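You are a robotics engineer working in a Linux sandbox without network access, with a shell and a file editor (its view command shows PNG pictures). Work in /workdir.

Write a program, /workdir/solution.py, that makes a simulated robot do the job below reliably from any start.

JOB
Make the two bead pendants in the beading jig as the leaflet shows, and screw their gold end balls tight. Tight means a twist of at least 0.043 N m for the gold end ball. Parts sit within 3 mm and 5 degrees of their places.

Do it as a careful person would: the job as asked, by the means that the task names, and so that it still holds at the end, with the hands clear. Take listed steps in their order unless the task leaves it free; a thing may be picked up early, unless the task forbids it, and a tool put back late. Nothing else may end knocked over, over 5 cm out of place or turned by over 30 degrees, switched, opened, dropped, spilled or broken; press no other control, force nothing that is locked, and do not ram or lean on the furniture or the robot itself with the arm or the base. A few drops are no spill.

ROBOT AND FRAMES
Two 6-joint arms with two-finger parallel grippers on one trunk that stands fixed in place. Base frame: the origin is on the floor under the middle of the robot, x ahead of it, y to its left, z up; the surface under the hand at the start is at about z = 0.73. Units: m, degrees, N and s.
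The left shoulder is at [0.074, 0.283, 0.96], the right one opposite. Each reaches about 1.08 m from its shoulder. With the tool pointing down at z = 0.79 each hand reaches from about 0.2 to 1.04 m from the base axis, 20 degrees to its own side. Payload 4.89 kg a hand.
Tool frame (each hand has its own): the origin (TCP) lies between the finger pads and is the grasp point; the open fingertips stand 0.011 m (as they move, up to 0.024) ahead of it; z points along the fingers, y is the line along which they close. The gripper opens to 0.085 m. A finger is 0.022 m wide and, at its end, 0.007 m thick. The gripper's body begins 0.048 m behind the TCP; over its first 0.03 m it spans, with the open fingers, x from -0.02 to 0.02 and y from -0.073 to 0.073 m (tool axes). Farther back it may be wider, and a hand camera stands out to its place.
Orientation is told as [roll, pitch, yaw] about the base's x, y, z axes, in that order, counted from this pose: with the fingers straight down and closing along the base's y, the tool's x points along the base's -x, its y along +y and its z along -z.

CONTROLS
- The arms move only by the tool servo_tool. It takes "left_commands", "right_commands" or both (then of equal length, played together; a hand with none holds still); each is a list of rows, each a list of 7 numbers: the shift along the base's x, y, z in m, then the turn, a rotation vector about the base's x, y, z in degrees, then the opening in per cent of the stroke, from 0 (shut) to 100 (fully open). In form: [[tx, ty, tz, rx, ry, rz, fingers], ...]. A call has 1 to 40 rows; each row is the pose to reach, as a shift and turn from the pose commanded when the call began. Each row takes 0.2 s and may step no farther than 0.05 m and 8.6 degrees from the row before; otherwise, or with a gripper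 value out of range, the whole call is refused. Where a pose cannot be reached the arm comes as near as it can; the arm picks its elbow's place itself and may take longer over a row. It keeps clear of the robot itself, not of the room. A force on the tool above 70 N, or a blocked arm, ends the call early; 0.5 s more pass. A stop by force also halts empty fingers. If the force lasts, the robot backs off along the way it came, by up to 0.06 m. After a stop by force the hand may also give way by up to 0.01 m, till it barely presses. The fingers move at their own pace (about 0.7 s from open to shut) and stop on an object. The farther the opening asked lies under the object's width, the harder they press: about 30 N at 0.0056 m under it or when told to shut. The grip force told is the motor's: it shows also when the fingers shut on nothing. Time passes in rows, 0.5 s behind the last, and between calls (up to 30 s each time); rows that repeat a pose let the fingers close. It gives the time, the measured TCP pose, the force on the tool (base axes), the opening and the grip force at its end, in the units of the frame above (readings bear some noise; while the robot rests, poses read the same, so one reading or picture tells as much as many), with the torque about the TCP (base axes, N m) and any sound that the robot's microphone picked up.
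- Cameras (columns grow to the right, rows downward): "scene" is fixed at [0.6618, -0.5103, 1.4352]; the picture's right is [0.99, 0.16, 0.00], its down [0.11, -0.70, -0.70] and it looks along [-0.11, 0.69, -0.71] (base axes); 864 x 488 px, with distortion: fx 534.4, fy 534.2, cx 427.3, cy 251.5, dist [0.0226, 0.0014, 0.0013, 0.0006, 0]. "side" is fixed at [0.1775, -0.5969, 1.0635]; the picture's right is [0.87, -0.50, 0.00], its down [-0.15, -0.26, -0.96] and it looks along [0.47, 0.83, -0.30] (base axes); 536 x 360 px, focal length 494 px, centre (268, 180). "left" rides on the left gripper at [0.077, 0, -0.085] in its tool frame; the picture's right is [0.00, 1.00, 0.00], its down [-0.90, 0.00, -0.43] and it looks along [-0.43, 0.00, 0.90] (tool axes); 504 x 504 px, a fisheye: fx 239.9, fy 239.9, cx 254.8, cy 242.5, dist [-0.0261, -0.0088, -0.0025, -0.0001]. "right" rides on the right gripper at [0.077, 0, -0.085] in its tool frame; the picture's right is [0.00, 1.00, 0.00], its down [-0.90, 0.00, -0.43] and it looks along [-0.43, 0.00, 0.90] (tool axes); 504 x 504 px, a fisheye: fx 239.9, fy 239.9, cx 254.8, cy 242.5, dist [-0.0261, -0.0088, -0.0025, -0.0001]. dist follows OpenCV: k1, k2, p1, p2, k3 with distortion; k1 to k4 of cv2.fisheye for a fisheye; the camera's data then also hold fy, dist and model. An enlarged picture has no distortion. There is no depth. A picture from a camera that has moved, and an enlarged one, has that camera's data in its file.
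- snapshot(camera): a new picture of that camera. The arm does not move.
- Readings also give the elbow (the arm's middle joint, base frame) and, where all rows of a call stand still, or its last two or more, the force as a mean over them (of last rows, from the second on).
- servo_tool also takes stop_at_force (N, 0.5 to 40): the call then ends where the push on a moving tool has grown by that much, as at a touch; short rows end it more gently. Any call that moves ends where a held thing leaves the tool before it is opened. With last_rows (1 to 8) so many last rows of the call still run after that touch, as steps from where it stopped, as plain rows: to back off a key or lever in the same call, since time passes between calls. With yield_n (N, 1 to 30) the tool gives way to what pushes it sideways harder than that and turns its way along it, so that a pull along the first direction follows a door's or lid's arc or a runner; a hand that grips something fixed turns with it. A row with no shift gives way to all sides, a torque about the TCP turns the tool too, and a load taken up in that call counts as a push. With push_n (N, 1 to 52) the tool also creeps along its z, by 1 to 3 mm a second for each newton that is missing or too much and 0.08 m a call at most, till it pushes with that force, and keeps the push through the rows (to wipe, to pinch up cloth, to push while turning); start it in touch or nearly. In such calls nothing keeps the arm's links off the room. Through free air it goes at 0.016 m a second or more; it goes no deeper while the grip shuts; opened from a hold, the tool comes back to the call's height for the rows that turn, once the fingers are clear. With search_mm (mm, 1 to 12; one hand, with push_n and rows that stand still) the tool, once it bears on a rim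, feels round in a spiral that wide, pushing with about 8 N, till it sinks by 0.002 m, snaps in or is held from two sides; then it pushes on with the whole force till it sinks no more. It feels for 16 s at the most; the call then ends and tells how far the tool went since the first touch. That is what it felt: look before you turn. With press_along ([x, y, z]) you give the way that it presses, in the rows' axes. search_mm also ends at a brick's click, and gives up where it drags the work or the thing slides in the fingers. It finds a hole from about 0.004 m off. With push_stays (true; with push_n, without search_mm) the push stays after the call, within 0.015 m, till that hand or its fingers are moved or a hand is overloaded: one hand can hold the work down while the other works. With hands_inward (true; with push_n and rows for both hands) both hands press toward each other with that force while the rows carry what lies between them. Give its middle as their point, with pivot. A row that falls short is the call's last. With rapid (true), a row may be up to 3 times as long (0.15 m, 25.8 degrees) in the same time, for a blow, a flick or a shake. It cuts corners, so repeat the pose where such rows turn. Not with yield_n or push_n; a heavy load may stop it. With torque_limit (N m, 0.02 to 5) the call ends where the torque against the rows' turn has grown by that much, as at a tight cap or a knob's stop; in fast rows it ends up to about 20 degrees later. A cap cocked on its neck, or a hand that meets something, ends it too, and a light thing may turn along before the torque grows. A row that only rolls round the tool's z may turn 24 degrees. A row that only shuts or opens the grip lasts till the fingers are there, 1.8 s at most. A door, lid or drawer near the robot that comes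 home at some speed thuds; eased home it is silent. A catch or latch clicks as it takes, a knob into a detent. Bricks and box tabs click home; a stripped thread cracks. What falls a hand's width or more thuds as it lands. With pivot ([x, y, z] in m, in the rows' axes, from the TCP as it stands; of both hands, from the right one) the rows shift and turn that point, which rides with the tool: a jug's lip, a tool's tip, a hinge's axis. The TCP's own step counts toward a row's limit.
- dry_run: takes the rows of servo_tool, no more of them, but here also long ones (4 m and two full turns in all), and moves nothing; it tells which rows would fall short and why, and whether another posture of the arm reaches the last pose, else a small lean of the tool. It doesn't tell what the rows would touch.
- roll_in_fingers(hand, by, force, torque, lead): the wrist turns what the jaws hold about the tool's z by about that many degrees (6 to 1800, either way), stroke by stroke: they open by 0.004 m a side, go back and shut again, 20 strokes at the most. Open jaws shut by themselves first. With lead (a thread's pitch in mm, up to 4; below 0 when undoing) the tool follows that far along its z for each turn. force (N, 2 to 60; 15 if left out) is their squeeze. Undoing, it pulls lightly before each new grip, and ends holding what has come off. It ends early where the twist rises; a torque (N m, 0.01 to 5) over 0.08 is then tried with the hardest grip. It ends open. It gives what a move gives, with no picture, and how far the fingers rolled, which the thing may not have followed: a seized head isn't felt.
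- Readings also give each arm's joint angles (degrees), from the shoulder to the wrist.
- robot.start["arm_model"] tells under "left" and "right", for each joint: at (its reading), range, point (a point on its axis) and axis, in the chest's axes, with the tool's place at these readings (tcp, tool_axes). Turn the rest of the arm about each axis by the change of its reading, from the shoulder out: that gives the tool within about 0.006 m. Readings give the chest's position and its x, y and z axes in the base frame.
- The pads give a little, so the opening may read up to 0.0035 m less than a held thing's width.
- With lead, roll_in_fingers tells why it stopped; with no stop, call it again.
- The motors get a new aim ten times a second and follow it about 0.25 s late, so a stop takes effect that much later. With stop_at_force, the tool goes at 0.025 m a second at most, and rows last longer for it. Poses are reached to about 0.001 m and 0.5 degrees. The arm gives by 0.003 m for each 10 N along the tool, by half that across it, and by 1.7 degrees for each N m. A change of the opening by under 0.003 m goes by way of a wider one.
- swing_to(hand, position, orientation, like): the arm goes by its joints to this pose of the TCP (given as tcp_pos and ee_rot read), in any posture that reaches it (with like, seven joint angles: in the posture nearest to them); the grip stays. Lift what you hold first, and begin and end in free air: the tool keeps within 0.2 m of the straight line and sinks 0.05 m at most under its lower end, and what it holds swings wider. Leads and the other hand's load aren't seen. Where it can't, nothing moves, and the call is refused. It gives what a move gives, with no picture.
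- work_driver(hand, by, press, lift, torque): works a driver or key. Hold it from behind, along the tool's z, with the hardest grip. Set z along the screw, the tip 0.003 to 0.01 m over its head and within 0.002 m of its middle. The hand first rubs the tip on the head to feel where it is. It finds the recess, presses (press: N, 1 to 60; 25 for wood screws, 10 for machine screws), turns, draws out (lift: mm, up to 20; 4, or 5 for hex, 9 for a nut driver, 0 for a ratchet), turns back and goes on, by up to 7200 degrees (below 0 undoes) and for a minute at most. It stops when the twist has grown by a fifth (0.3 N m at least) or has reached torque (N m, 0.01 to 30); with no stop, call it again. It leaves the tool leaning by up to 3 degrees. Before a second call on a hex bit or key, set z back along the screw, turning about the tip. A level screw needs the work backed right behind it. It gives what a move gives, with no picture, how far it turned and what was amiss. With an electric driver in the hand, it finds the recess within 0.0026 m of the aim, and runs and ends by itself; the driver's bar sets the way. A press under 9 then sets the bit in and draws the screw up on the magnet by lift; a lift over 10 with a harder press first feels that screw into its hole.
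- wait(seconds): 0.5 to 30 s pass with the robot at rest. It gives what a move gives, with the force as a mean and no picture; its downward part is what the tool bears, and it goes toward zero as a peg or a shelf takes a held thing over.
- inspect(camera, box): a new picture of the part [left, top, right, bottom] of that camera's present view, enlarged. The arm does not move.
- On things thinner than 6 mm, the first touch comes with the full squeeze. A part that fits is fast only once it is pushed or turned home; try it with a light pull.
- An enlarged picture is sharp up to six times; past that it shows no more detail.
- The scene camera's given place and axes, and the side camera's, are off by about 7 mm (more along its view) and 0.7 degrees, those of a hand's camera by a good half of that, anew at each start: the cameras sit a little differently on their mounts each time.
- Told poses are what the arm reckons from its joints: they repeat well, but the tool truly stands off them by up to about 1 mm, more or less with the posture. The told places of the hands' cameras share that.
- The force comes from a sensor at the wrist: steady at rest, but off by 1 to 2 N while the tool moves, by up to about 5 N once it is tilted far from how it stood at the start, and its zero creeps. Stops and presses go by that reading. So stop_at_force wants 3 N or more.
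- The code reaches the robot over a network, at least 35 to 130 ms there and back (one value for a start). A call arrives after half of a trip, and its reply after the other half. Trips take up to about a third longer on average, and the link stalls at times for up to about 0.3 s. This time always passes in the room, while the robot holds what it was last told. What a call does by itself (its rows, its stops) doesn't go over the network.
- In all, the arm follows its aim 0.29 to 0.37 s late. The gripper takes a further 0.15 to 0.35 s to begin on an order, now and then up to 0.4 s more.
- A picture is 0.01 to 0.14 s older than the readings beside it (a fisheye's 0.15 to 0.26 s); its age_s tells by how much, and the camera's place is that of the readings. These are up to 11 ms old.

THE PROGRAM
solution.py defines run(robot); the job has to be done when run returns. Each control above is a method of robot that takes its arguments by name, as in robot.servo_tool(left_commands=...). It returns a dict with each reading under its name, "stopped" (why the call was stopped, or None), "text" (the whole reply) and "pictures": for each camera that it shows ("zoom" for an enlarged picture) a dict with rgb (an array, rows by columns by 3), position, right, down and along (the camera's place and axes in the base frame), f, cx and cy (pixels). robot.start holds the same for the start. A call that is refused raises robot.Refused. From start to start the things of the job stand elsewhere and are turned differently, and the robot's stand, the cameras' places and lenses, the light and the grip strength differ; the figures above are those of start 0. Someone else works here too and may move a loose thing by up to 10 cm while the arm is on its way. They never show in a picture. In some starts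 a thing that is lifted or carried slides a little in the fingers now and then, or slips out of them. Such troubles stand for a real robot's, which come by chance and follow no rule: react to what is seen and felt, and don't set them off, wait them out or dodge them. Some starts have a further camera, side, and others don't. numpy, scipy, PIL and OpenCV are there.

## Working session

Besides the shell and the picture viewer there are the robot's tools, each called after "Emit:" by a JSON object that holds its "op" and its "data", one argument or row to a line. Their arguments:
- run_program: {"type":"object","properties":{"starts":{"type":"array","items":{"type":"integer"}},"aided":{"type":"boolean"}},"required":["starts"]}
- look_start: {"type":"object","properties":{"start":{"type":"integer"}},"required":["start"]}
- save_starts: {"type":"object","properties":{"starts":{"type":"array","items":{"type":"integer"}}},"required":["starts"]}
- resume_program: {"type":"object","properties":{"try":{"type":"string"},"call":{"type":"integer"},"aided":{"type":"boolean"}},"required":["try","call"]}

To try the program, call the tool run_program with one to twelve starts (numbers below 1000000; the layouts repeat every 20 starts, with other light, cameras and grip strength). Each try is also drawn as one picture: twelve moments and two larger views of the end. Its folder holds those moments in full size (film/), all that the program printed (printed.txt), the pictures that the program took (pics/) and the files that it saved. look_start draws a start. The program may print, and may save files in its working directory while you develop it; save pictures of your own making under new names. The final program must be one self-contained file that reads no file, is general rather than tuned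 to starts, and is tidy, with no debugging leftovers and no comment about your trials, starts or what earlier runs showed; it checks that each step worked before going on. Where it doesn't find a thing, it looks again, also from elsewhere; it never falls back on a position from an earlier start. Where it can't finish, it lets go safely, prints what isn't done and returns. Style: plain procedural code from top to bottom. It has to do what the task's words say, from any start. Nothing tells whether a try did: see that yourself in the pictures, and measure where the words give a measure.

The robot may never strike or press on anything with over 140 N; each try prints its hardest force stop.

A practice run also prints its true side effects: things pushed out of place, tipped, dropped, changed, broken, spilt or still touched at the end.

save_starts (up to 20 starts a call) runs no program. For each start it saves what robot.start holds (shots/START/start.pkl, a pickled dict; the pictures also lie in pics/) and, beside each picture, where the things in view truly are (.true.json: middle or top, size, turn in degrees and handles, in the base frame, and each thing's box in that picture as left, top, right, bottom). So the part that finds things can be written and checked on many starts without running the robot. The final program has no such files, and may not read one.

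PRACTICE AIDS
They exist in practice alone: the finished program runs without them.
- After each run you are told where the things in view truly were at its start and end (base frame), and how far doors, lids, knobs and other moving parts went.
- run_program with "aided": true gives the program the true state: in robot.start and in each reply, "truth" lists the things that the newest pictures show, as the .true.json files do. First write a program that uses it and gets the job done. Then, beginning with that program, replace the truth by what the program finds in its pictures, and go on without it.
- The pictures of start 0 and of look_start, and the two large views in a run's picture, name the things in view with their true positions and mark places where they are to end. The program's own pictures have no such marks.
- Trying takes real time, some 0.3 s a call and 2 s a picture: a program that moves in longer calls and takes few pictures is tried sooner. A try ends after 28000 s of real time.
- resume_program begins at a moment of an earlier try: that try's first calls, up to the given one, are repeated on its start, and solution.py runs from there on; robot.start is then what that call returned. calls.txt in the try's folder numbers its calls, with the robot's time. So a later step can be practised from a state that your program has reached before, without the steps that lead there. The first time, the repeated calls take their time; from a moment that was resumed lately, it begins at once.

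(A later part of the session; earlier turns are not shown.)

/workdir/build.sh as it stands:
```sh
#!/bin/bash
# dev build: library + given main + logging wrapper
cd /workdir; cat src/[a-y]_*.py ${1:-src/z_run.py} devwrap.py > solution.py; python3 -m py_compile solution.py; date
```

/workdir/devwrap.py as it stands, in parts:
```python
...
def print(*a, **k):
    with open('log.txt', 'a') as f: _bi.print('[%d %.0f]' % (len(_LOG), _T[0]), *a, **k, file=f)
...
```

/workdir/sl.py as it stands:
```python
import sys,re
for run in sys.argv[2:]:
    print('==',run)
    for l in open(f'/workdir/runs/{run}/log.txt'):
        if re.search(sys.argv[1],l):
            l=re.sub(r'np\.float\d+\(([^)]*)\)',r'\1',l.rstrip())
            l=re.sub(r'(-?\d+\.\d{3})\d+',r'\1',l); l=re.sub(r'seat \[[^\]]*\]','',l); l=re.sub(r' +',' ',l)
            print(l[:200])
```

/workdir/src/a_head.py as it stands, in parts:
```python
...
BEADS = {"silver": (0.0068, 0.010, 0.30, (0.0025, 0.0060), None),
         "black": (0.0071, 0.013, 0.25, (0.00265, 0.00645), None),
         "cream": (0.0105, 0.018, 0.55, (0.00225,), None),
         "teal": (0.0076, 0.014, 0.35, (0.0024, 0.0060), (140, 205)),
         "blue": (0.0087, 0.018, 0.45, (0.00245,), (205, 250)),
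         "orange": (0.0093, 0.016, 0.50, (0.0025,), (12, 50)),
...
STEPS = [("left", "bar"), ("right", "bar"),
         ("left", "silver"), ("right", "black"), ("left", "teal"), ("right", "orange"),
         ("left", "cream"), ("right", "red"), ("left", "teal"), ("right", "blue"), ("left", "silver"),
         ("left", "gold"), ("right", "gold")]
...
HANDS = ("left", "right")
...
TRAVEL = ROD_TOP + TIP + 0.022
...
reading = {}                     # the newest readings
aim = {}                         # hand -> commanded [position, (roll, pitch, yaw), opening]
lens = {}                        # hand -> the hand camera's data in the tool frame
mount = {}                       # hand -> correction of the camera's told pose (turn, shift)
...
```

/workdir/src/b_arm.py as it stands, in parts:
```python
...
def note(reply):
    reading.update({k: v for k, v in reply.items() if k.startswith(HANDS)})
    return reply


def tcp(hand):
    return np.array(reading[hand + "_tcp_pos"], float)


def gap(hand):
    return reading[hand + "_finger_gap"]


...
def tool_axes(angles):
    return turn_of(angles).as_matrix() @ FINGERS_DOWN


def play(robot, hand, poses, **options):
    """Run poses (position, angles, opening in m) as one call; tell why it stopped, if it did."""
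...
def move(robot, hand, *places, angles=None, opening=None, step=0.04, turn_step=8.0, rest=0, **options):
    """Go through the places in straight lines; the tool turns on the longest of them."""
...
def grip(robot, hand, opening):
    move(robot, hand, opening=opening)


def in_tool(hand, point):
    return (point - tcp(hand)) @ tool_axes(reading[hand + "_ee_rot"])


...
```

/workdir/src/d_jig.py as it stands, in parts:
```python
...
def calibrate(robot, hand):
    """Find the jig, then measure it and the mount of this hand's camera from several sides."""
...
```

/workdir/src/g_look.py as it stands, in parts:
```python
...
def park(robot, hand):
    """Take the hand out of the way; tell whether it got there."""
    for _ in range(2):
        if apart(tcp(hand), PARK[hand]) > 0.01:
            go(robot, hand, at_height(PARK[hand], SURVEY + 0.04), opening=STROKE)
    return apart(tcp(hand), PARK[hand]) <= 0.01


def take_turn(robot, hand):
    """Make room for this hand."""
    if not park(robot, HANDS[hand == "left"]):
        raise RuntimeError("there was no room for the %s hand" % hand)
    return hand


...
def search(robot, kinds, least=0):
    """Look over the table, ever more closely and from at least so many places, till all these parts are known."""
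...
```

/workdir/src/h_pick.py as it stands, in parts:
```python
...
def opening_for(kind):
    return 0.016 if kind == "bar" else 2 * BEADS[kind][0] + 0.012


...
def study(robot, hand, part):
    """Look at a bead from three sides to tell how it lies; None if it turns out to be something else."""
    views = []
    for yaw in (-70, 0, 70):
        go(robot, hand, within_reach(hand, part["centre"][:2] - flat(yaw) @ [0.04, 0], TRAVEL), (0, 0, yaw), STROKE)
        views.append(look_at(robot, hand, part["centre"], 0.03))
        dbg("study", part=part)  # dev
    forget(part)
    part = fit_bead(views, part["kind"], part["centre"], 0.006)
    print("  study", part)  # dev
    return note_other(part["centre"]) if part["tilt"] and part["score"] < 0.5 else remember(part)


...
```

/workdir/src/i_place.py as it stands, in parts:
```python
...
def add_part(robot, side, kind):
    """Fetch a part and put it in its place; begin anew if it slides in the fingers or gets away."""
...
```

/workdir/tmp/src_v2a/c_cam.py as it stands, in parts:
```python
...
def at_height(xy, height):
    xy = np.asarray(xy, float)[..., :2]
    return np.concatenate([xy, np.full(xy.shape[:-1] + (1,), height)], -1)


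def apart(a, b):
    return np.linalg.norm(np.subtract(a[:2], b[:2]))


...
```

```bash
cd /workdir && cat > tmp/z_drop.py <<'E'


DROP = set(BEADS)
_carry, _plan = carry, {}
def carry(robot, hand, kind, seat, point, yaw, over=TRAVEL):
    key = _plan["step"]
    if kind in DROP and key not in _plan:
        _plan[key] = 1
        move(robot, hand, at_height(aim[hand][0], over))
        a, b = aim[hand][0], at_height(point - tool_axes((0, 0, yaw)) @ seat, over)
        n = max(4, int(np.ceil(apart(a, b) / 0.04)))
        k0 = int(_plan["rng"].integers(1, n))
        play(robot, hand, [(a + (b - a) * k / n, aim[hand][1], 0 if k < k0 else opening_for(kind)) for k in range(1, n + 1)])
        grip(robot, hand, 0)
        print("DROPPED", kind, k0, n, a, "truth", [(t["centre"], t["tilt"]) for t in robot.truth if kind in t["name"] and t["name"][-4:] != "card" and (kind == "bar") == (t["name"][-4:] == " bar")])
    return _carry(robot, hand, kind, seat, point, yaw, over)


def run(robot):
    note(robot.start)
    _plan["rng"] = np.random.default_rng(int(tcp("left")[0] * 1e4 + robot.start["pictures"]["left"]["rgb"].sum()))
    for hand in HANDS:
        aim[hand] = [tcp(hand), np.array(reading[hand + "_ee_rot"], float), gap(hand)]
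        picture, axes = robot.start["pictures"][hand], tool_axes(reading[hand + "_ee_rot"])
        lens[hand] = dict(picture, position=in_tool(hand, picture["position"]),
                          **{k: picture[k] @ axes for k in ("right", "down", "along")})
        mount[hand] = np.zeros(6)
    for hand in HANDS:
        calibrate(robot, take_turn(robot, hand))
    search(robot, [k for _, k in STEPS], least=4)
    for n, (side, kind) in enumerate(STEPS):
        _plan["step"] = n
        try:
            print("STEP", kind)
            add_part(robot, side, kind)
        except RuntimeError as e:
            print("Stopped", e)
    for hand in HANDS:
        park(robot, hand)
E
./build.sh tmp/z_drop.py
```

```text
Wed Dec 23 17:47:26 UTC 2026
```

Emit:
{"op": "run_program", "data": {
  "starts": [60,61,62,63],
  "aided": true
}}

```text
start 60: the program ran to its end; ended at 1601 s after 1202 calls; force stops 0; side effects: none; picture: runs/023_start60/film.png
truly, at the start (base frame, m): pendant bar middle [0.568, 0.293, 0.783], turned -68.0 degrees; silver spacer bead middle [0.476, -0.187, 0.735], turned -58.0 degrees; teal barrel bead middle [0.503, 0.104, 0.737], turned -83.0 degrees; cream round bead middle [0.685, -0.174, 0.739], turned -122.0 degrees; teal barrel bead middle [0.741, -0.01, 0.737], turned 67.0 degrees; silver spacer bead middle [0.525, -0.137, 0.735], turned -70.0 degrees; pendant bar middle [0.586, 0.248, 0.783], turned -68.0 degrees; black drum bead middle [0.549, -0.068, 0.736], turned -148.0 degrees; orange round bead middle [0.707, 0.177, 0.738], turned -69.0 degrees; red melon bead middle [0.66, 0.317, 0.739], turned 92.0 degrees; blue barrel bead middle [0.67, -0.044, 0.739], turned 106.0 degrees; gold end ball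 middle [0.549, 0.119, 0.737], turned -76.0 degrees; gold end ball middle [0.453, -0.105, 0.737], turned 60.0 degrees; findings block middle [0.577, 0.27, 0.741], turned -68.0 degrees; green round bead middle [0.613, -0.099, 0.738], turned -90.0 degrees; copper sheet middle [0.568, -0.283, 0.747], turned -90.0 degrees
truly, at the end (base frame, m): pendant bar middle [0.638, 0.06, 0.79], turned -90.0 degrees; silver spacer bead middle [0.638, 0.132, 0.81], turned -91.0 degrees; teal barrel bead middle [0.584, 0.203, 0.738], turned 138.0 degrees; cream round bead middle [0.638, 0.132, 0.796], turned -24.0 degrees; teal barrel bead middle [0.638, 0.132, 0.78], turned 64.0 degrees; silver spacer bead middle [0.638, 0.132, 0.768], turned -27.0 degrees; pendant bar middle [0.638, 0.132, 0.79], turned -94.0 degrees; black drum bead middle [0.637, 0.06, 0.769], turned 170.0 degrees; orange round bead middle [0.681, 0.134, 0.738], turned -51.0 degrees; red melon bead middle [0.638, 0.06, 0.785], turned -21.0 degrees; blue barrel bead middle [0.637, 0.06, 0.804], turned 147.0 degrees; gold end ball middle [0.595, 0.191, 0.737], turned 111.0 degrees; gold end ball middle [0.638, 0.132, 0.837], turned 62.0 degrees; brass thumb nut middle [0.543, -0.463, 0.738], turned -90.0 degrees; findings block middle [0.577, 0.27, 0.741], turned -68.0 degrees; copper sheet middle [0.568, -0.283, 0.747], turned -90.0 degrees

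start 61: the program ran to its end; ended at 1708 s after 1336 calls; force stops 0; side effects: none; picture: runs/023_start61/film.png
truly, at the start (base frame, m): pendant bar middle [0.684, 0.339, 0.783], turned -103.0 degrees; silver spacer bead middle [0.555, 0.05, 0.735], turned 33.0 degrees; teal barrel bead middle [0.631, 0.219, 0.737], turned 61.0 degrees; cream round bead middle [0.538, -0.03, 0.739], turned -143.0 degrees; teal barrel bead middle [0.403, 0.234, 0.737], turned -13.0 degrees; silver spacer bead middle [0.506, 0.059, 0.735], turned -74.0 degrees; pendant bar middle [0.673, 0.292, 0.783], turned -103.0 degrees; black drum bead middle [0.567, -0.179, 0.736], turned -130.0 degrees; orange round bead middle [0.513, 0.016, 0.738], turned 10.0 degrees; red melon bead middle [0.479, -0.038, 0.739], turned -165.0 degrees; blue barrel bead middle [0.639, -0.158, 0.739], turned -127.0 degrees; gold end ball middle [0.614, -0.037, 0.737], turned -92.0 degrees; gold end ball middle [0.592, 0.153, 0.737], turned -88.0 degrees; findings block middle [0.678, 0.315, 0.741], turned -103.0 degrees; bead pattern card middle [0.838, 0.482, 0.856], turned -99.0 degrees; green round bead middle [0.613, -0.099, 0.738], turned -90.0 degrees
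truly, at the end (base frame, m): pendant bar middle [0.638, 0.132, 0.79], turned -94.0 degrees; silver spacer bead middle [0.638, 0.132, 0.768], turned 29.0 degrees; teal barrel bead middle [0.621, 0.183, 0.738], turned 109.0 degrees; cream round bead middle [0.638, 0.132, 0.796], turned 8.0 degrees; teal barrel bead middle [0.638, 0.132, 0.78], turned -58.0 degrees; silver spacer bead middle [0.385, 0.147, 0.737], turned -125.0 degrees; pendant bar middle [0.638, 0.06, 0.79], turned -89.0 degrees; black drum bead middle [0.441, 0.276, 0.736], turned 23.0 degrees; orange round bead middle [0.638, 0.061, 0.771], turned -2.0 degrees; red melon bead middle [0.638, 0.061, 0.788], turned -67.0 degrees; blue barrel bead middle [0.638, 0.061, 0.807], turned -23.0 degrees; gold end ball middle [0.638, 0.132, 0.837], turned -96.0 degrees; gold end ball middle [0.398, 0.105, 0.736], turned 89.0 degrees; pendant leaflet middle [0.862, 0.064, 0.863], turned -94.0 degrees; green round bead middle [0.613, -0.099, 0.738], turned -90.0 degrees; guide plate middle [0.668, -0.284, 0.751], turned -90.0 degrees
ck (most recent call last):
  File "solution.py", line 1177, in run
    try: _run(_Wrap(robot))
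         ~~~~^^^^^^^^^^^^^^
  File "solution.py", line 1143, in run
    add_part(robot, side, kind)
    ~~~~~~~~^^^^^^^^^^^^^^^^^^^
  File "solution.py", line 1080, in add_part
    hand, part = stand_over(robot, kind)
                 ~~~~~~~~~~^^^^^^^^^^^^^
  File "solution.py", line 734, in stand_over
    print("  studied", part, true_in_hand(robot, hand, part["centre"]))  # dev
                                                       ~~~~^^^^^^^^^^
TypeError: 'NoneType' object is not subscriptable

start 62: the program ran to its end; ended at 1569 s after 999 calls; force stops 0; side effects: plum bead tipped; plum bead was pushed out of place; picture: runs/023_start62/film.png
truly, at the start (base frame, m): pendant bar middle [0.776, 0.302, 0.783], turned -82.0 degrees; silver spacer bead middle [0.489, -0.085, 0.735], turned -52.0 degrees; teal barrel bead middle [0.72, 0.38, 0.737], turned 96.0 degrees; cream round bead middle [0.636, -0.044, 0.739], turned 50.0 degrees; teal barrel bead middle [0.633, 0.347, 0.737], turned 31.0 degrees; silver spacer bead middle [0.576, 0.014, 0.735], turned -19.0 degrees; pendant bar middle [0.783, 0.255, 0.783], turned -82.0 degrees; black drum bead middle [0.651, 0.247, 0.736], turned 138.0 degrees; orange round bead middle [0.821, 0.139, 0.738], turned -120.0 degrees; red melon bead middle [0.704, 0.267, 0.739], turned -91.0 degrees; blue barrel bead middle [0.752, -0.021, 0.739], turned -138.0 degrees; gold end ball middle [0.806, 0.058, 0.737], turned -77.0 degrees; gold end ball middle [0.632, 0.107, 0.737], turned -93.0 degrees; green round bead middle [0.713, -0.099, 0.738], turned -90.0 degrees; copper sheet middle [0.668, -0.283, 0.747], turned -90.0 degrees; purple barrel bead middle [0.643, 0.168, 0.737], turned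 -90.0 degrees
truly, at the end (base frame, m): pendant bar middle [0.738, 0.061, 0.79], turned -94.0 degrees; silver spacer bead middle [0.698, 0.106, 0.737], turned -89.0 degrees; teal barrel bead middle [0.739, 0.133, 0.78], turned 81.0 degrees; cream round bead middle [0.738, 0.133, 0.796], turned -79.0 degrees; teal barrel bead middle [0.738, 0.133, 0.812], turned 4.0 degrees; silver spacer bead middle [0.738, 0.133, 0.768], turned -32.0 degrees; pendant bar middle [0.738, 0.133, 0.79], turned -94.0 degrees; black drum bead middle [0.5, 0.256, 0.736], turned -158.0 degrees; orange round bead middle [0.738, 0.06, 0.771], turned 154.0 degrees; red melon bead middle [0.738, 0.061, 0.788], turned -71.0 degrees; blue barrel bead middle [0.738, 0.06, 0.807], turned -26.0 degrees; gold end ball middle [0.738, 0.061, 0.837], turned 159.0 degrees; gold end ball middle [0.738, 0.133, 0.837], turned -96.0 degrees; purple barrel bead middle [0.423, 0.258, 0.737], turned 117.0 degrees; brass thumb nut middle [0.643, -0.463, 0.738], turned -90.0 degrees; copper sheet middle [0.668, -0.283, 0.747], turned -90.0 degrees

start 63: the program ran to its end; ended at 310 s after 294 calls; force stops 0; side effects: none; picture: runs/023_start63/film.png
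truly, at the start (base frame, m): pendant bar middle [0.558, 0.267, 0.783], turned -55.0 degrees; silver spacer bead middle [0.572, 0.093, 0.735], turned -90.0 degrees; teal barrel bead middle [0.737, 0.329, 0.737], turned -88.0 degrees; cream round bead middle [0.726, 0.188, 0.739], turned 136.0 degrees; teal barrel bead middle [0.58, 0.015, 0.737], turned -141.0 degrees; silver spacer bead middle [0.531, -0.046, 0.735], turned -142.0 degrees; pendant bar middle [0.585, 0.228, 0.783], turned -55.0 degrees; black drum bead middle [0.547, -0.105, 0.736], turned -28.0 degrees; orange round bead middle [0.481, 0.239, 0.738], turned -25.0 degrees; red melon bead middle [0.719, 0.113, 0.739], turned -22.0 degrees; blue barrel bead middle [0.439, -0.067, 0.739], turned 159.0 degrees; gold end ball middle [0.511, 0.045, 0.737], turned 112.0 degrees; gold end ball middle [0.691, -0.011, 0.737], turned -127.0 degrees; bead pattern card middle [0.809, 0.474, 0.856], turned -74.0 degrees; green round bead middle [0.613, -0.099, 0.738], turned -90.0 degrees; findings block middle [0.571, 0.247, 0.741], turned -55.0 degrees
truly, at the end (base frame, m): pendant bar middle [0.638, 0.06, 0.79], turned -90.0 degrees; silver spacer bead middle [0.638, 0.133, 0.768], turned -92.0 degrees; teal barrel bead middle [0.737, 0.329, 0.737], turned -88.0 degrees; cream round bead middle [0.726, 0.188, 0.739], turned 136.0 degrees; teal barrel bead middle [0.58, 0.015, 0.737], turned -141.0 degrees; silver spacer bead middle [0.531, -0.046, 0.735], turned -142.0 degrees; pendant bar middle [0.638, 0.132, 0.79], turned -90.0 degrees; black drum bead middle [0.403, 0.236, 0.736], turned -158.0 degrees; orange round bead middle [0.481, 0.239, 0.738], turned -25.0 degrees; red melon bead middle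 [0.719, 0.113, 0.739], turned -22.0 degrees; blue barrel bead middle [0.439, -0.067, 0.739], turned 159.0 degrees; gold end ball middle [0.511, 0.045, 0.737], turned 112.0 degrees; gold end ball middle [0.691, -0.011, 0.737], turned -127.0 degrees; bead pattern card middle [0.824, 0.471, 0.856], turned -73.0 degrees; findings block middle [0.571, 0.247, 0.741], turned -55.0 degrees; pendant leaflet middle [0.874, 0.115, 0.863], turned -92.0 degrees
ck (most recent call last):
  File "solution.py", line 1177, in run
    try: _run(_Wrap(robot))
         ~~~~^^^^^^^^^^^^^^
  File "solution.py", line 1143, in run
    add_part(robot, side, kind)
    ~~~~~~~~^^^^^^^^^^^^^^^^^^^
  File "solution.py", line 1080, in add_part
    hand, part = stand_over(robot, kind)
                 ~~~~~~~~~~^^^^^^^^^^^^^
  File "solution.py", line 734, in stand_over
    print("  studied", part, true_in_hand(robot, hand, part["centre"]))  # dev
                                                       ~~~~^^^^^^^^^^
TypeError: 'NoneType' object is not subscriptable
```

```bash
cd /workdir && sed -i '/print("  studied"/d' src/g_look.py && sed -i 's/print("  study", part)  # dev/print("  study", part["kind"], part["centre"], part["tilt"], part["yaw"], round(part["score"], 2), true_in_hand(robot, hand, part["centre"]))  # dev/' src/h_pick.py && python3 sl.py 'STEP|TRUTH|RESET|tip |BLOCK|LOW LOOK F|NOT THERE|SLID|MISSED|EMPTY|Stopped|studied' 023_start60 | sed 's/ room.*TRUE/ TRUE/; s/{.kind.: //; s/.centre.: array//; s/, .axis.: array([^)]*)//' | cut -c1-170
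```

```text
== 023_start60
[61 70] STEP bar
[78 94] STEP bar
[95 118] STEP silver
[117 141] TRUTH [('silver spacer bead', [0.519, -0.105, 0.735], 0), ('silver spacer bead', [0.525, -0.137, 0.735], 0)]
[125 154] studied 'silver', ([ 0.524, -0.137, 0.735 ]), 'tilt': 0, 'yaw': 0, 'score': 0.774} TRUE silver [0.525, -0.137, 0.735] tilt 0 yaw -70.0
[136 172] SLID silver [0.001 0.000 0.021]
[148 195] studied 'silver', ([ 0.524, -0.138, 0.735 ]), 'tilt': 0, 'yaw': 0, 'score': 0.771} TRUE silver [0.525, -0.137, 0.735] tilt 0 yaw -64.0
[166 224] STEP black
[189 246] TRUTH [('black drum bead', [0.589, -0.009, 0.736], 0)]
[197 262] studied 'black', ([ 0.589, -0.010, 0.736]), 'tilt': 0, 'yaw': 0, 'score': 0.655} TRUE black [0.589, -0.009, 0.736] tilt 0 yaw -179.0
[215 289] STEP teal
[238 312] TRUTH [('teal barrel bead', [0.595, 0.124, 0.737], 0), ('teal barrel bead', [0.741, -0.01, 0.737], 0)]
[246 328] studied 'teal', ([ 0.741, -0.011, 0.737 ]), 'tilt': 0, 'yaw': 0, 'score': 0.743} TRUE teal b [0.741, -0.01, 0.737] tilt 0 yaw 67.0
[264 356] STEP orange
[287 379] TRUTH [('orange round bead', [0.681, 0.134, 0.738], 0)]
[295 393] studied 'orange', ([0.681, 0.133, 0.738 ]), 'tilt': 0, 'yaw': 0, 'score': 0.752} TRUE orange [0.681, 0.134, 0.738] tilt 0 yaw -51.0
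[299 401] LOW LOOK FAILED False None
[315 422] studied 'orange', ([0.681, 0.133, 0.738 ]), 'tilt': 0, 'yaw': 0, 'score': 0.772} TRUE orange [0.681, 0.134, 0.738] tilt 0 yaw -51.0
[319 430] LOW LOOK FAILED False None
[493 541] Stopped no upright orange bead was found
[493 541] STEP cream
[517 580] TRUTH [('cream round bead', [0.596, -0.021, 0.74], 90)]
[525 596] studied 'cream', ([ 0.596, -0.021, 0.740]), 'tilt': 90, 'yaw': 20, 'score': 0.619} TRUE cream [0.596, -0.021, 0.74] tilt 90 yaw
[525 596] RESET cream [ 0.596 -0.021 0.740] 90 20 0.619 (0, -15, 20) (0, 55, 0) [0.398 0.235 0.744] TRUE cream [0.596, -0.021, 0.74] tilt 90 yaw -67.0
[528 606] tip False [ 0.124 -0.298 -0.255] [0.1, -15.0, 20.1] 0.032
[532 619] tip False [-0.018 0.108 -0.776] [0.0, 55.2, 0.0] 0.02
[548 641] studied 'cream', ([0.402, 0.234, 0.739 ]), 'tilt': 0, 'yaw': 0, 'score': 0.904} TRUE cream [0.402, 0.236, 0.739] tilt 0 yaw -22.0
[566 668] STEP red
[588 692] TRUTH [('red melon bead', [0.657, 0.333, 0.739], 0)]
[596 710] studied 'red', ([0.657, 0.332, 0.739]), 'tilt': 0, 'yaw': 0, 'score': 0.911} TRUE red me [0.657, 0.333, 0.739] tilt 0 yaw -19.0
[614 738] STEP teal
[622 751] studied 'teal', ([0.594, 0.123, 0.737 ]), 'tilt': 0, 'yaw': 0, 'score': 0.734} TRUE teal b [0.595, 0.124, 0.737] tilt 0 yaw -70.0
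[642 774] TRUTH [('teal barrel bead', [0.585, 0.202, 0.738], 90), ('teal barrel bead', [0.638, 0.132, 0.78], 0)]
[650 790] studied 'teal', ([0.585, 0.201 , 0.737]), 'tilt': 90, 'yaw': 50, 'score': 0.585} TRUE teal b [0.585, 0.202, 0.738] tilt 90 yaw 
[650 790] RESET teal [0.585 0.201 0.737] 90 50 0.585 (0, -15, 50) (0, 55, 0) [0.398 0.235 0.742] TRUE teal b [0.585, 0.202, 0.738] tilt 90 yaw 140.0
[652 799] tip True [ 0.195 -0.226 17.942] [0.3, -15.1, 50.2] 0.027
[666 818] studied 'teal', ([0.585, 0.201, 0.737]), 'tilt': 90, 'yaw': 50, 'score': 0.583} TRUE teal b [0.585, 0.202, 0.738] tilt 90 yaw 1
[666 818] RESET teal [0.585 0.201 0.737] 90 50 0.583 (0, -15, 50) (0, 55, 0) [0.398 0.235 0.742] TRUE teal b [0.585, 0.202, 0.738] tilt 90 yaw 140.0
[668 827] tip True [ 0.573 -0.130 18.142] [0.0, -14.9, 50.1] 0.027
[682 846] studied 'teal', ([0.584, 0.201, 0.737]), 'tilt': 90, 'yaw': 50, 'score': 0.581} TRUE teal b [0.585, 0.202, 0.738] tilt 90 yaw 1
[682 846] RESET teal [0.584 0.201 0.737] 90 50 0.581 (0, -15, 50) (0, 55, 0) [0.398 0.235 0.742] TRUE teal b [0.585, 0.202, 0.738] tilt 90 yaw 140.0
[684 854] tip True [ 0.224 0.120 18.142] [0.0, -15.0, 50.0] 0.027
[698 873] studied 'teal', ([0.585, 0.201, 0.737]), 'tilt': 90, 'yaw': 50, 'score': 0.582} TRUE teal b [0.585, 0.202, 0.738] tilt 90 yaw 1
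[698 873] RESET teal [0.585 0.201 0.737] 90 50 0.582 (0, -15, 50) (0, 55, 0) [0.398 0.235 0.742] TRUE teal b [0.585, 0.202, 0.738] tilt 90 yaw 140.0
[700 881] tip True [ 0.118 -0.050 18.242] [-0.1, -15.1, 50.1] 0.027
[714 899] studied 'teal', ([0.584, 0.201, 0.737]), 'tilt': 90, 'yaw': 50, 'score': 0.582} TRUE teal b [0.585, 0.202, 0.738] tilt 90 yaw 1
[714 899] RESET teal [0.584 0.201 0.737] 90 50 0.582 (0, -15, 50) (0, 55, 0) [0.398 0.235 0.742] TRUE teal b [0.585, 0.202, 0.738] tilt 90 yaw 140.0
[716 908] tip True [ 0.503 -0.002 18.442] [0.0, -15.0, 49.8] 0.027
[731 928] studied 'teal', ([0.585, 0.201, 0.737]), 'tilt': 90, 'yaw': 50, 'score': 0.586} TRUE teal b [0.585, 0.202, 0.738] tilt 90 yaw 1
[731 928] RESET teal [0.585 0.201 0.737] 90 50 0.586 (0, -15, 50) (0, 55, 0) [0.398 0.235 0.742] TRUE teal b [0.585, 0.202, 0.738] tilt 90 yaw 140.0
[733 936] tip True [ 0.225 -0.382 18.542] [0.0, -15.2, 49.9] 0.027
[747 955] studied 'teal', ([0.584, 0.201, 0.737]), 'tilt': 90, 'yaw': 50, 'score': 0.580} TRUE teal b [0.585, 0.202, 0.738] tilt 90 yaw 1
[747 955] RESET teal [0.584 0.201 0.737] 90 50 0.580 (0, -15, 50) (0, 55, 0) [0.398 0.235 0.742] TRUE teal b [0.585, 0.202, 0.738] tilt 90 yaw 140.0
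[749 964] tip True [ 0.742 -0.409 18.242] [0.0, -15.0, 50.0] 0.027
[763 983] studied 'teal', ([0.585, 0.200, 0.737]), 'tilt': 90, 'yaw': 50, 'score': 0.579} TRUE teal b [0.585, 0.202, 0.738] tilt 90 yaw 1
[763 983] RESET teal [0.585 0.200 0.737] 90 50 0.579 (0, -15, 50) (0, 55, 0) [0.398 0.235 0.742] TRUE teal b [0.585, 0.202, 0.738] tilt 90 yaw 140.0
[765 992] tip True [ 0.298 -0.297 18.042] [-0.1, -15.0, 50.1] 0.027
[772 997] Stopped no upright teal bead was found
[772 997] STEP blue
[795 1022] TRUTH [('blue barrel bead', [0.665, -0.026, 0.739], 0)]
[803 1039] studied 'blue', ([ 0.665, -0.026, 0.739 ]), 'tilt': 0, 'yaw': 0, 'score': 0.873} TRUE blue b [0.665, -0.026, 0.739] tilt 0 yaw 138.0
[821 1066] STEP silver
[829 1078] studied 'silver', ([ 0.519, -0.105, 0.735 ]), 'tilt': 0, 'yaw': 0, 'score': 0.764} TRUE silver [0.519, -0.105, 0.735] tilt 0 yaw -114.0
[849 1102] TRUTH [('silver spacer bead', [0.568, -0.007, 0.735], 0), ('silver spacer bead', [0.639, 0.132, 0.768], 0)]
[857 1119] studied 'silver', ([ 0.567, -0.007, 0.735 ]), 'tilt': 0, 'yaw': 0, 'score': 0.773} TRUE silver [0.568, -0.007, 0.735] tilt 0 yaw -86.0
[875 1145] STEP gold
[896 1169] TRUTH [('gold end ball', [0.537, 0.124, 0.736], 90), ('gold end ball', [0.453, -0.105, 0.737], 0)]
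[904 1187] studied 'gold', ([ 0.452, -0.106, 0.737 ]), 'tilt': 0, 'yaw': 0, 'score': 0.945} TRUE gold e [0.453, -0.105, 0.737] tilt 0 yaw 60.0
[981 1347] STEP gold
[989 1362] studied 'gold', ([0.537, 0.123, 0.736]), 'tilt': 90, 'yaw': 90, 'score': 0.905} TRUE gold e [0.537, 0.124, 0.736] tilt 90 yaw 3.0
[989 1362] RESET gold [0.537 0.123 0.736] 90 90 0.905 (0, -15, 90) (0, 55, 0) [ 0.418 -0.064 0.742] TRUE gold e [0.537, 0.124, 0.736] tilt 90 yaw 3.0
[992 1372] tip False [ 0.383 -0.277 -0.026] [0.0, -14.9, 90.0] 0.024
[996 1386] tip False [0.469 0.308 0.723] [0.5, 55.1, 0.4] 0.012
[1010 1407] studied 'gold', ([ 0.426 , -0.064, 0.737 ]), 'tilt': 0, 'yaw': 0, 'score': 0.949} TRUE gold e [0.426, -0.063, 0.737] tilt 0 yaw -22.0
[1030 1430] TRUTH [('gold end ball', [0.595, 0.191, 0.737], 180), ('gold end ball', [0.638, 0.132, 0.837], 0)]
[1201 1576] Stopped no upright gold end ball was found
```

```bash
cd /workdir && python3 sl.py 'STEP|TRUTH|RESET|tip |BLOCK|LOW LOOK F|NOT THERE|SLID|MISSED|EMPTY|Stopped' 023_start61 023_start62 023_start63| sed 's/ room.*TRUE/ TRUE/; s/{.kind.: //; s/.centre.: array//; s/, .axis.: array([^)]*)//; s/ [a-z]* bead//g' | cut -c1-170
```

```text
== 023_start61
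[60 68] STEP bar
[77 91] STEP bar
[94 115] STEP silver
[115 137] TRUTH [('silver', [0.555, 0.05, 0.735], 0), ('silver', [0.401, 0.142, 0.737], 90)]
[130 161] EMPTY 0.0
[165 205] STEP black
[193 228] TRUTH [('black', [0.607, -0.224, 0.737], 90)]
[201 244] RESET black [ 0.607 -0.224 0.737] 90 -90 0.631 (0, -15, -90) (0, 55, 0) [0.437 0.276 0.742] TRUE black [0.607, -0.224, 0.737] tilt 90 yaw 5.0
[204 258] tip False [0.488 0.238 1.659] [-0.2, -15.2, -89.7] 0.026
[208 271] tip False [ 0.210 0.052 -0.076] [0.0, 55.0, -0.1] 0.014
[331 337] NOT THERE black [0.788 0.451] None
[345 345] NOT THERE black [0.786 0.445] None
[359 354] NOT THERE black [0.787 0.445] None
[373 361] NOT THERE black [0.810 0.470] None
[387 370] NOT THERE black [0.798 0.440] None
[401 379] NOT THERE black [0.798 0.441 ] None
[415 389] NOT THERE black [0.798 0.440] None
[427 392] Stopped no upright was found
[427 392] STEP teal
[449 418] TRUTH [('teal', [0.631, 0.219, 0.737], 0), ('teal', [0.472, 0.205, 0.737], 0)]
[475 460] STEP orange
[500 483] TRUTH [('orange', [0.446, -0.166, 0.738], 180)]
[551 545] STEP cream
[573 568] TRUTH [('cream', [0.237, 0.021, 0.74], 133)]
[649 636] RESET cream [0.237 0.021 0.741] 48 15 0.632 (0, -15, 15) (0, 33, 0) [0.397 0.056 0.743] TRUE cream [0.237, 0.021, 0.74] tilt 133 yaw 40.0
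[652 648] tip False [ 0.004 -0.095 0.118] [0.1, -15.0, 14.9] 0.033
[656 660] tip False [ 0.272 0.052 -0.219] [0.0, 32.7, 0.1] 0.02
[671 679] RESET cream [0.388 0.056 0.741] 48 0 0.683 (0, -15, 0) (0, 33, 0) [0.397 0.056 0.743] TRUE cream [0.388, 0.057, 0.74] tilt 133 yaw 32.0
[674 691] tip False [-0.115 -0.225 0.218] [0.2, -15.0, 0.1] 0.032
[678 702] tip False [-0.127 0.152 -0.019] [0.1, 33.1, 0.0] 0.019
[712 749] STEP red
[736 772] TRUTH [('red', [0.483, 0.14, 0.741], 49)]
[744 789] RESET red [0.483 0.14 0.742] 48 15 0.733 (0, -15, 15) (0, 33, 0) [0.437 0.056 0.744] TRUE red me [0.483, 0.14, 0.741] tilt 49 yaw -63.0
[747 799] tip False [ 0.402 -0.077 0.082] [0.1, -14.7, 15.2] 0.034
[751 811] tip False [0.240 0.152 0.480] [0.0, 32.9, 0.1] 0.022
[782 856] STEP teal
[809 890] TRUTH [('teal', [0.621, 0.183, 0.738], 90), ('teal', [0.638, 0.132, 0.78], 0)]
[817 907] RESET teal [0.620 0.183 0.737] 90 20 0.668 (0, -15, 20) (0, 55, 0) [ 0.417 -0.063 0.742] TRUE teal b [0.621, 0.183, 0.738] tilt 90 yaw 109.0
[819 915] tip True [ 0.417 0.483 17.242] [-0.2, -14.9, 20.0] 0.027
[832 934] RESET teal [0.621 0.183 0.737] 90 20 0.664 (0, -15, 20) (0, 55, 0) [ 0.417 -0.063 0.742] TRUE teal b [0.621, 0.183, 0.738] tilt 90 yaw 109.0
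[834 943] tip True [ 0.450 0.312 17.142] [-0.1, -15.0, 20.0] 0.026
[847 962] RESET teal [0.620 0.183 0.737] 90 20 0.675 (0, -15, 20) (0, 55, 0) [ 0.417 -0.063 0.742] TRUE teal b [0.621, 0.183, 0.738] tilt 90 yaw 109.0
[849 970] tip True [ 0.350 0.168 17.742] [0.0, -14.9, 20.3] 0.027
[862 992] RESET teal [0.621 0.183 0.737] 90 20 0.683 (0, -15, 20) (0, 55, 0) [ 0.417 -0.063 0.742] TRUE teal b [0.621, 0.183, 0.738] tilt 90 yaw 109.0
[864 1000] tip True [ 1.112 -0.016 17.542] [-0.3, -14.9, 20.3] 0.026
[877 1020] RESET teal [0.620 0.183 0.737] 90 20 0.675 (0, -15, 20) (0, 55, 0) [ 0.417 -0.063 0.742] TRUE teal b [0.621, 0.183, 0.738] tilt 90 yaw 109.0
[879 1029] tip True [ 0.582 0.484 16.642] [0.0, -15.1, 20.0] 0.026
[892 1048] RESET teal [0.620 0.183 0.737] 90 20 0.672 (0, -15, 20) (0, 55, 0) [ 0.417 -0.063 0.742] TRUE teal b [0.621, 0.183, 0.738] tilt 90 yaw 109.0
[894 1056] tip True [ 0.801 0.143 17.642] [-0.2, -15.0, 20.1] 0.027
[907 1076] RESET teal [0.620 0.183 0.737] 90 20 0.677 (0, -15, 20) (0, 55, 0) [ 0.417 -0.063 0.742] TRUE teal b [0.621, 0.183, 0.738] tilt 90 yaw 109.0
[909 1085] tip True [ 0.751 0.198 17.342] [-0.1, -14.9, 20.0] 0.026
[922 1106] RESET teal [0.620 0.183 0.737] 90 20 0.669 (0, -15, 20) (0, 55, 0) [ 0.417 -0.063 0.742] TRUE teal b [0.621, 0.183, 0.738] tilt 90 yaw 109.0
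[924 1114] tip True [ 0.615 0.010 16.942] [-0.2, -15.1, 20.1] 0.027
[929 1118] Stopped no upright was found
[929 1118] STEP blue
[957 1143] TRUTH [('blue', [0.638, -0.19, 0.738], 90)]
[965 1162] RESET blue [ 0.637 -0.19 0.738] 90 -90 0.656 (0, -15, -90) (0, 55, 0) [ 0.417 -0.063 0.743] TRUE blue b [0.638, -0.19, 0.738] tilt 90 yaw 180.0
[968 1176] tip False [-0.251 0.298 -0.194] [0.2, -14.9, -89.9] 0.029
[972 1190] tip False [ 0.121 -0.047 -0.376] [0.1, 54.9, 0.1] 0.016
[1007 1239] STEP silver
[1009 1242] NOT THERE silver [0.442 0.276] None
[1014 1249] NOT THERE silver [0.442 0.276] None
[1019 1254] NOT THERE silver [0.442 0.276] None
[1034 1279] LOW LOOK FAILED False None
[1038 1285] NOT THERE silver [0.400 0.141] None
[1046 1295] NOT THERE silver [0.611 0.167] None
[1051 1304] NOT THERE silver [0.797 0.141] None
[1062 1316] NOT THERE silver [0.662 0.167 ] None
[1070 1325] NOT THERE silver [0.805 0.176] None
[1108 1361] NOT THERE silver [0.401 0.141 ] None
[1124 1377] NOT THERE silver [0.797 0.141] None
[1141 1394] NOT THERE silver [0.796 0.141] None
[1151 1398] Stopped no upright was found
[1151 1398] STEP gold
[1172 1428] TRUTH [('gold end ball', [0.614, -0.037, 0.737], 0), ('gold end ball', [0.398, 0.105, 0.736], 88)]
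[1252 1590] STEP gold
[1255 1599] NOT THERE gold [ 0.795 -0.092] None
[1271 1626] NOT THERE gold [ 0.794 -0.066] None
[1301 1666] LOW LOOK FAILED True None
[1315 1680] NOT THERE gold [0.780 0.047] None
== 023_start62
[60 70] STEP bar
[77 95] STEP bar
[94 118] STEP silver
[115 142] TRUTH [('silver', [0.698, 0.106, 0.737], 90), ('silver', [0.576, 0.014, 0.735], 0)]
[141 183] STEP black
[166 207] TRUTH [('black', [0.586, 0.051, 0.737], 90)]
[174 222] RESET black [0.585 0.050 0.737] 90 -20 0.725 (0, -15, -20) (0, 55, 0) [0.498 0.256 0.742] TRUE black [0.586, 0.051, 0.737] tilt 90 yaw -108.0
[177 234] tip False [0.368 0.234 0.059] [-0.2, -15.0, -19.8] 0.026
[181 247] tip False [-0.126 -0.353 0.023] [-0.1, 55.0, 0.0] 0.014
[193 257] NOT THERE black [0.500 0.256] None
[203 265] NOT THERE black [0.500 0.256] None
[213 272] NOT THERE black [0.500 0.257 ] None
[223 280] NOT THERE black [0.500 0.256] None
[233 286] NOT THERE black [0.500 0.256] None
[243 294] NOT THERE black [0.500 0.256] None
[252 301] NOT THERE black [0.500 0.256] None
[260 304] Stopped no upright was found
[260 304] STEP teal
[284 330] TRUTH [('teal', [0.726, 0.305, 0.737], 0), ('teal', [0.633, 0.347, 0.737], 0)]
[310 372] STEP orange
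[336 396] TRUTH [('orange', [0.813, -0.003, 0.739], 46)]
[344 414] RESET orange [ 0.813 -0.002 0.740] 48 90 0.752 (0, -15, 90) (0, 33, 0) [ 0.538 -0.003 0.742] TRUE orange [0.813, -0.003, 0.739] tilt 46 yaw -120.0
[347 424] tip False [ 0.290 -0.181 0.052] [-0.1, -14.8, 90.2] 0.030
[351 437] tip False [-0.021 -0.153 0.380] [-0.1, 33.2, 0.1] 0.018
[382 483] STEP cream
[404 506] TRUTH [('cream', [0.585, 0.057, 0.739], 0)]
[430 548] STEP red
[455 570] TRUTH [('red', [0.569, 0.184, 0.741], 90)]
[463 589] RESET red [0.569 0.184 0.741] 90 20 0.542 (0, -15, 20) (0, 55, 0) [ 0.518 -0.063 0.744] TRUE red me [0.569, 0.184, 0.741] tilt 90 yaw -73.0
[466 599] tip False [ 0.444 -0.546 -0.476] [0.1, -15.1, 19.9] 0.034
[470 612] tip False [-0.15 0.046 -0.176] [-0.4, 55.0, -0.2] 0.022
[502 658] STEP teal
[530 694] TRUTH [('teal', [0.738, 0.132, 0.78], 0), ('teal', [0.692, 0.226, 0.737], 0)]
[556 736] STEP blue
[582 760] TRUTH [('blue', [0.748, 0.0, 0.739], 0)]
[608 812] STEP silver
[610 814] NOT THERE silver [0.698 0.106] None
[622 832] RESET silver [0.698 0.106 0.736] 90 0 0.749 (0, -15, 0) (0, 55, 0) [0.538 0.276 0.742] TRUE silver [0.698, 0.106, 0.737] tilt 90 yaw -89.0
[625 843] tip True [-0.034 0.191 4.270] [-0.2, -14.7, 0.2] 0.025
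[633 850] NOT THERE silver [0.698 0.106] None
[644 869] RESET silver [0.698 0.106 0.736] 90 0 0.773 (0, -15, 0) (0, 55, 0) [0.538 0.276 0.742] TRUE silver [0.698, 0.106, 0.737] tilt 90 yaw -89.0
[647 879] tip True [0.033 0.337 4.070] [-0.1, -15.0, 0.0] 0.026
[661 898] RESET silver [0.698 0.106 0.736] 90 0 0.755 (0, -15, 0) (0, 55, 0) [0.538 0.276 0.742] TRUE silver [0.698, 0.106, 0.737] tilt 90 yaw -89.0
[664 909] tip True [-0.023 -0.079 4.070] [0.1, -15.1, -0.1] 0.025
[677 927] RESET silver [0.698 0.106 0.736] 90 0 0.759 (0, -15, 0) (0, 55, 0) [0.538 0.276 0.742] TRUE silver [0.698, 0.106, 0.737] tilt 90 yaw -89.0
[680 937] tip True [0.416 0.057 4.270] [-0.1, -15.3, 0.0] 0.025
[694 956] RESET silver [0.698 0.106 0.736] 90 0 0.755 (0, -15, 0) (0, 55, 0) [0.538 0.276 0.742] TRUE silver [0.698, 0.106, 0.737] tilt 90 yaw -89.0
[697 967] tip True [-0.596 -0.366 4.170] [-0.1, -14.9, 0.2] 0.025
[711 986] RESET silver [0.698 0.106 0.736] 90 0 0.751 (0, -15, 0) (0, 55, 0) [0.538 0.276 0.742] TRUE silver [0.698, 0.106, 0.737] tilt 90 yaw -89.0
[714 997] tip True [0.126 0.086 4.070] [-0.1, -15.0, 0.1] 0.025
[720 1001] Stopped no upright was found
[720 1001] STEP gold
[740 1026] TRUTH [('gold end ball', [0.821, 0.107, 0.736], 90), ('gold end ball', [0.632, 0.107, 0.737], 0)]
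[815 1189] STEP gold
[823 1205] RESET gold [0.821 0.106 0.736] 90 180 0.826 (0, 0, np.int64(0)) (0, -35, np.int64(120)) [0.558 0.116 0.742] TRUE gold e [0.821, 0.107, 0.736] tilt 90 yaw -87.0
[826 1216] tip False [ 0.57 -0.416 0.1 ] [-0.2, 0.1, 0.2] 0.024
[830 1230] tip False [ 0.420 -0.163 -0.169 ] [-0.2, -34.9, 120.1] 0.012
[844 1252] RESET gold [0.558 0.119 0.736] 90 -70 0.804 (0, -15, -70) (0, 55, 0) [0.538 0.276 0.742] TRUE gold e [0.558, 0.119, 0.736] tilt 88 yaw 24.0
[847 1265] tip False [ 0.286 -0.514 0.173] [0.1, -14.9, -69.9] 0.026
[851 1278] tip False [-0.154 -0.253 -0.476] [-0.1, 55.1, -0.1] 0.012
[868 1305] LOW LOOK FAILED False None
[903 1346] TRUTH [('gold end ball', [0.667, 0.177, 0.736], 88), ('gold end ball', [0.738, 0.133, 0.837], 0)]
[911 1367] RESET gold [0.667 0.177 0.736] 90 -50 0.897 (0, -15, -50) (0, 55, 0) [0.558 0.296 0.742] TRUE gold e [0.667, 0.177, 0.736] tilt 88 yaw 36.0
[914 1380] tip False [0.150 0.001 0.073] [0.0, -15.1, -49.9] 0.025
[918 1392] tip False [-0.054 -0.153 0.023] [-0.1, 54.9, 0.0] 0.012
== 023_start63
[60 70] STEP bar
[77 93] STEP bar
[94 117] STEP silver
[115 138] TRUTH [('silver', [0.595, 0.107, 0.735], 0), ('silver', [0.531, -0.046, 0.735], 0)]
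[141 178] STEP black
[164 201] TRUTH [('black', [0.602, -0.02, 0.737], 90)]
[172 214] RESET black [ 0.601 -0.021 0.737] 90 30 0.635 (0, -15, 30) (0, 55, 0) [0.397 0.235 0.742] TRUE black [0.602, -0.02, 0.737] tilt 90 yaw -64.0
[175 224] tip False [ 0.263 -0.200 -0.340] [0.1, -15.0, 29.9] 0.026
[179 237] tip False [-0.309 -0.088 -0.076] [-0.1, 54.9, 0.0] 0.014
```

```bash
cd /workdir && cat ev6.py; cat montage.py; python3 sl.py '^\[(18[0-9]|19[0-9]|20[0-4]) ' 023_start62 | cut -c1-150; python3 sl.py '^\[(10[0-4][0-9]) ' 023_start61 | cut -c1-150 | head -50
```

```text
from lib import *
import sys,functools
truth=functools.cache(truth)
rows=[]
for pat in sys.argv[1:]:
  for run,i,p,k,c in tagged(pat,'bead'):
    xy=np.array(k['xy'][:2]); point=at_height(xy,TABLE+0.008)
    v=edge_view(p,point,0.036)
    T=[t for t in c['reply'].get('truth') or [] if t['name'][-4:] in('bead','ball') and t['centre'][2]<0.745]+[t for t in truth(int(run.split('start')[1])) if t['name'][:3] in('gre','pur')]
    t=min(T,key=lambda t:apart(t['centre'],xy),default=None); true=t['name'].split()[0] if t and apart(t['centre'],xy)<0.019 else None
    got=name_beads(v,xy,0.016)
    rows.append(dict(run=run,i=i,true=true,t=t,got=got,T=T,h=p['position'][2]-TABLE,fit=fit_bead([v],true,xy,0.016) if true else None,rgb=cv2.resize(np.uint8(v['rgb']),(160,160),interpolation=cv2.INTER_AREA)))
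pickle.dump(rows,open('tmp/ev6.pkl','wb'))
np.set_printoptions(precision=2)
for kind in BEADS:
    for lo,hi in((0.28,1),(0,0.28)):
        v=np.array([[r['fit']['score'],apart(r['fit']['centre'],r['t']['centre'])*1000] for r in rows if r['true']==kind and lo<r['h']<hi])
        if len(v): print(kind[:6],'far ' if lo else 'near',len(v),v.min(0),np.median(v,0),v.max(0))
ims=[];lab=[]
for r in rows:
    wrong=[g for g in r['got'] if not any(t['name'].startswith(g['kind']) and apart(t['centre'],g['centre'])<0.004 for t in r['T'])]
    miss=r['true'] and r['true'] not in [g['kind'] for g in r['got']]
    if wrong or miss:
        ims.append(r['rgb'][...,::-1].copy()); lab.append(f"{str(r['true'])[:3]}>"+' '.join(f"{g['kind'][:3]} {g['score']:.2f}" for g in r['got'])); print(r['run'],r['i'],lab[-1],r['fit'] and round(r['fit']['score'],2))
print(len(rows),len(ims))
if ims: montage(ims[:72],'tmp/m1.png',10,1,lab)
import sys, cv2, numpy as np
def montage(files, out, cols, scale=1.0, labels=None):
    ims=[cv2.imread(f) if isinstance(f,str) else f for f in files]
    ims=[cv2.resize(i,None,fx=scale,fy=scale,interpolation=cv2.INTER_AREA if scale<1 else cv2.INTER_CUBIC) for i in ims]
    h=max(i.shape[0] for i in ims); w=max(i.shape[1] for i in ims)
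    rows=(len(ims)+cols-1)//cols
    M=np.zeros((rows*h,cols*w,3),np.uint8)
    for k,i in enumerate(ims):
        r,c=divmod(k,cols); M[r*h:r*h+i.shape[0],c*w:c*w+i.shape[1]]=i
        if labels is not None: cv2.putText(M,str(labels[k]),(c*w+4,r*h+18),0,0.6,(0,255,255),2)
    cv2.imwrite(out,M)
if __name__=='__main__':
    montage(sys.argv[4:],sys.argv[1],int(sys.argv[2]),float(sys.argv[3]),labels=list(range(len(sys.argv)-4)))
== 023_start62
[181 247] tip False [-0.126 -0.353 0.023] [-0.1, 55.0, 0.0] 0.014
[186 252] seen black [0.500 0.256 0.736] 0.72 0 0
[193 257] NOT THERE black [0.500 0.256] None
[196 260] seen black [0.500 0.256 0.736] 0.72 0 0
[203 265] NOT THERE black [0.500 0.256] None
== 023_start61
[1000 1230] in hand blue 0.61 [-0.248 -0.200 -0.000] gap 0.016 TRUE blue b [-0.5 0.1 17.6] tilt 0 yaw -22.0
[1004 1236] * left [0.637, 0.060, 0.824] 0.016 [-0.2, -0.1, 1.6] stopped in row 4 (left hand): the force on the tool changed by as much as was asked; 
[1004 1236] bead stop [ 0.384 0.052 -0.199] [-0.2, -0.1, 1.6] 0.016
[1007 1239] in place blue True 0.607 [ 0.666 -0.004 0. ]
[1007 1239] STEP silver
[1009 1242] NOT THERE silver [0.442 0.276] None
[1012 1245] seen silver [0.442 0.276 0.735 ] 0.65 0 0
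[1014 1249] NOT THERE silver [0.442 0.276] None
[1017 1252] seen silver [0.442 0.276 0.735 ] 0.65 0 0
[1019 1254] NOT THERE silver [0.442 0.276] None
[1022 1258] seen silver [0.441 0.276 0.735 ] 0.64 0 0
[1024 1261] seen silver [0.442 0.276 0.735 ] 0.55 0 0
[1030 1271] study {'kind': 'silver', 'centre': array([0.441, 0.276, 0.735 ]), 'axis': array([0., 0., 1.]), 'tilt': 0, 'yaw': 0, 'score': 0.490}
[1030 1271] studied {'kind': 'silver', 'centre': array([0.441, 0.276, 0.735 ]), 'axis': array([0., 0., 1.]), 'tilt': 0, 'yaw': 0, 'score': 0.490} TRUE
[1032 1275] yaw 0.0 room 0.083
[1034 1279] seen black [0.440 0.276 0.736] 0.77 0 0
[1034 1279] LOW LOOK FAILED False None
[1038 1285] NOT THERE silver [0.400 0.141] None
[1046 1295] seen teal [0.620 0.183 0.737] 0.77 90 20
[1046 1295] NOT THERE silver [0.611 0.167] None
```

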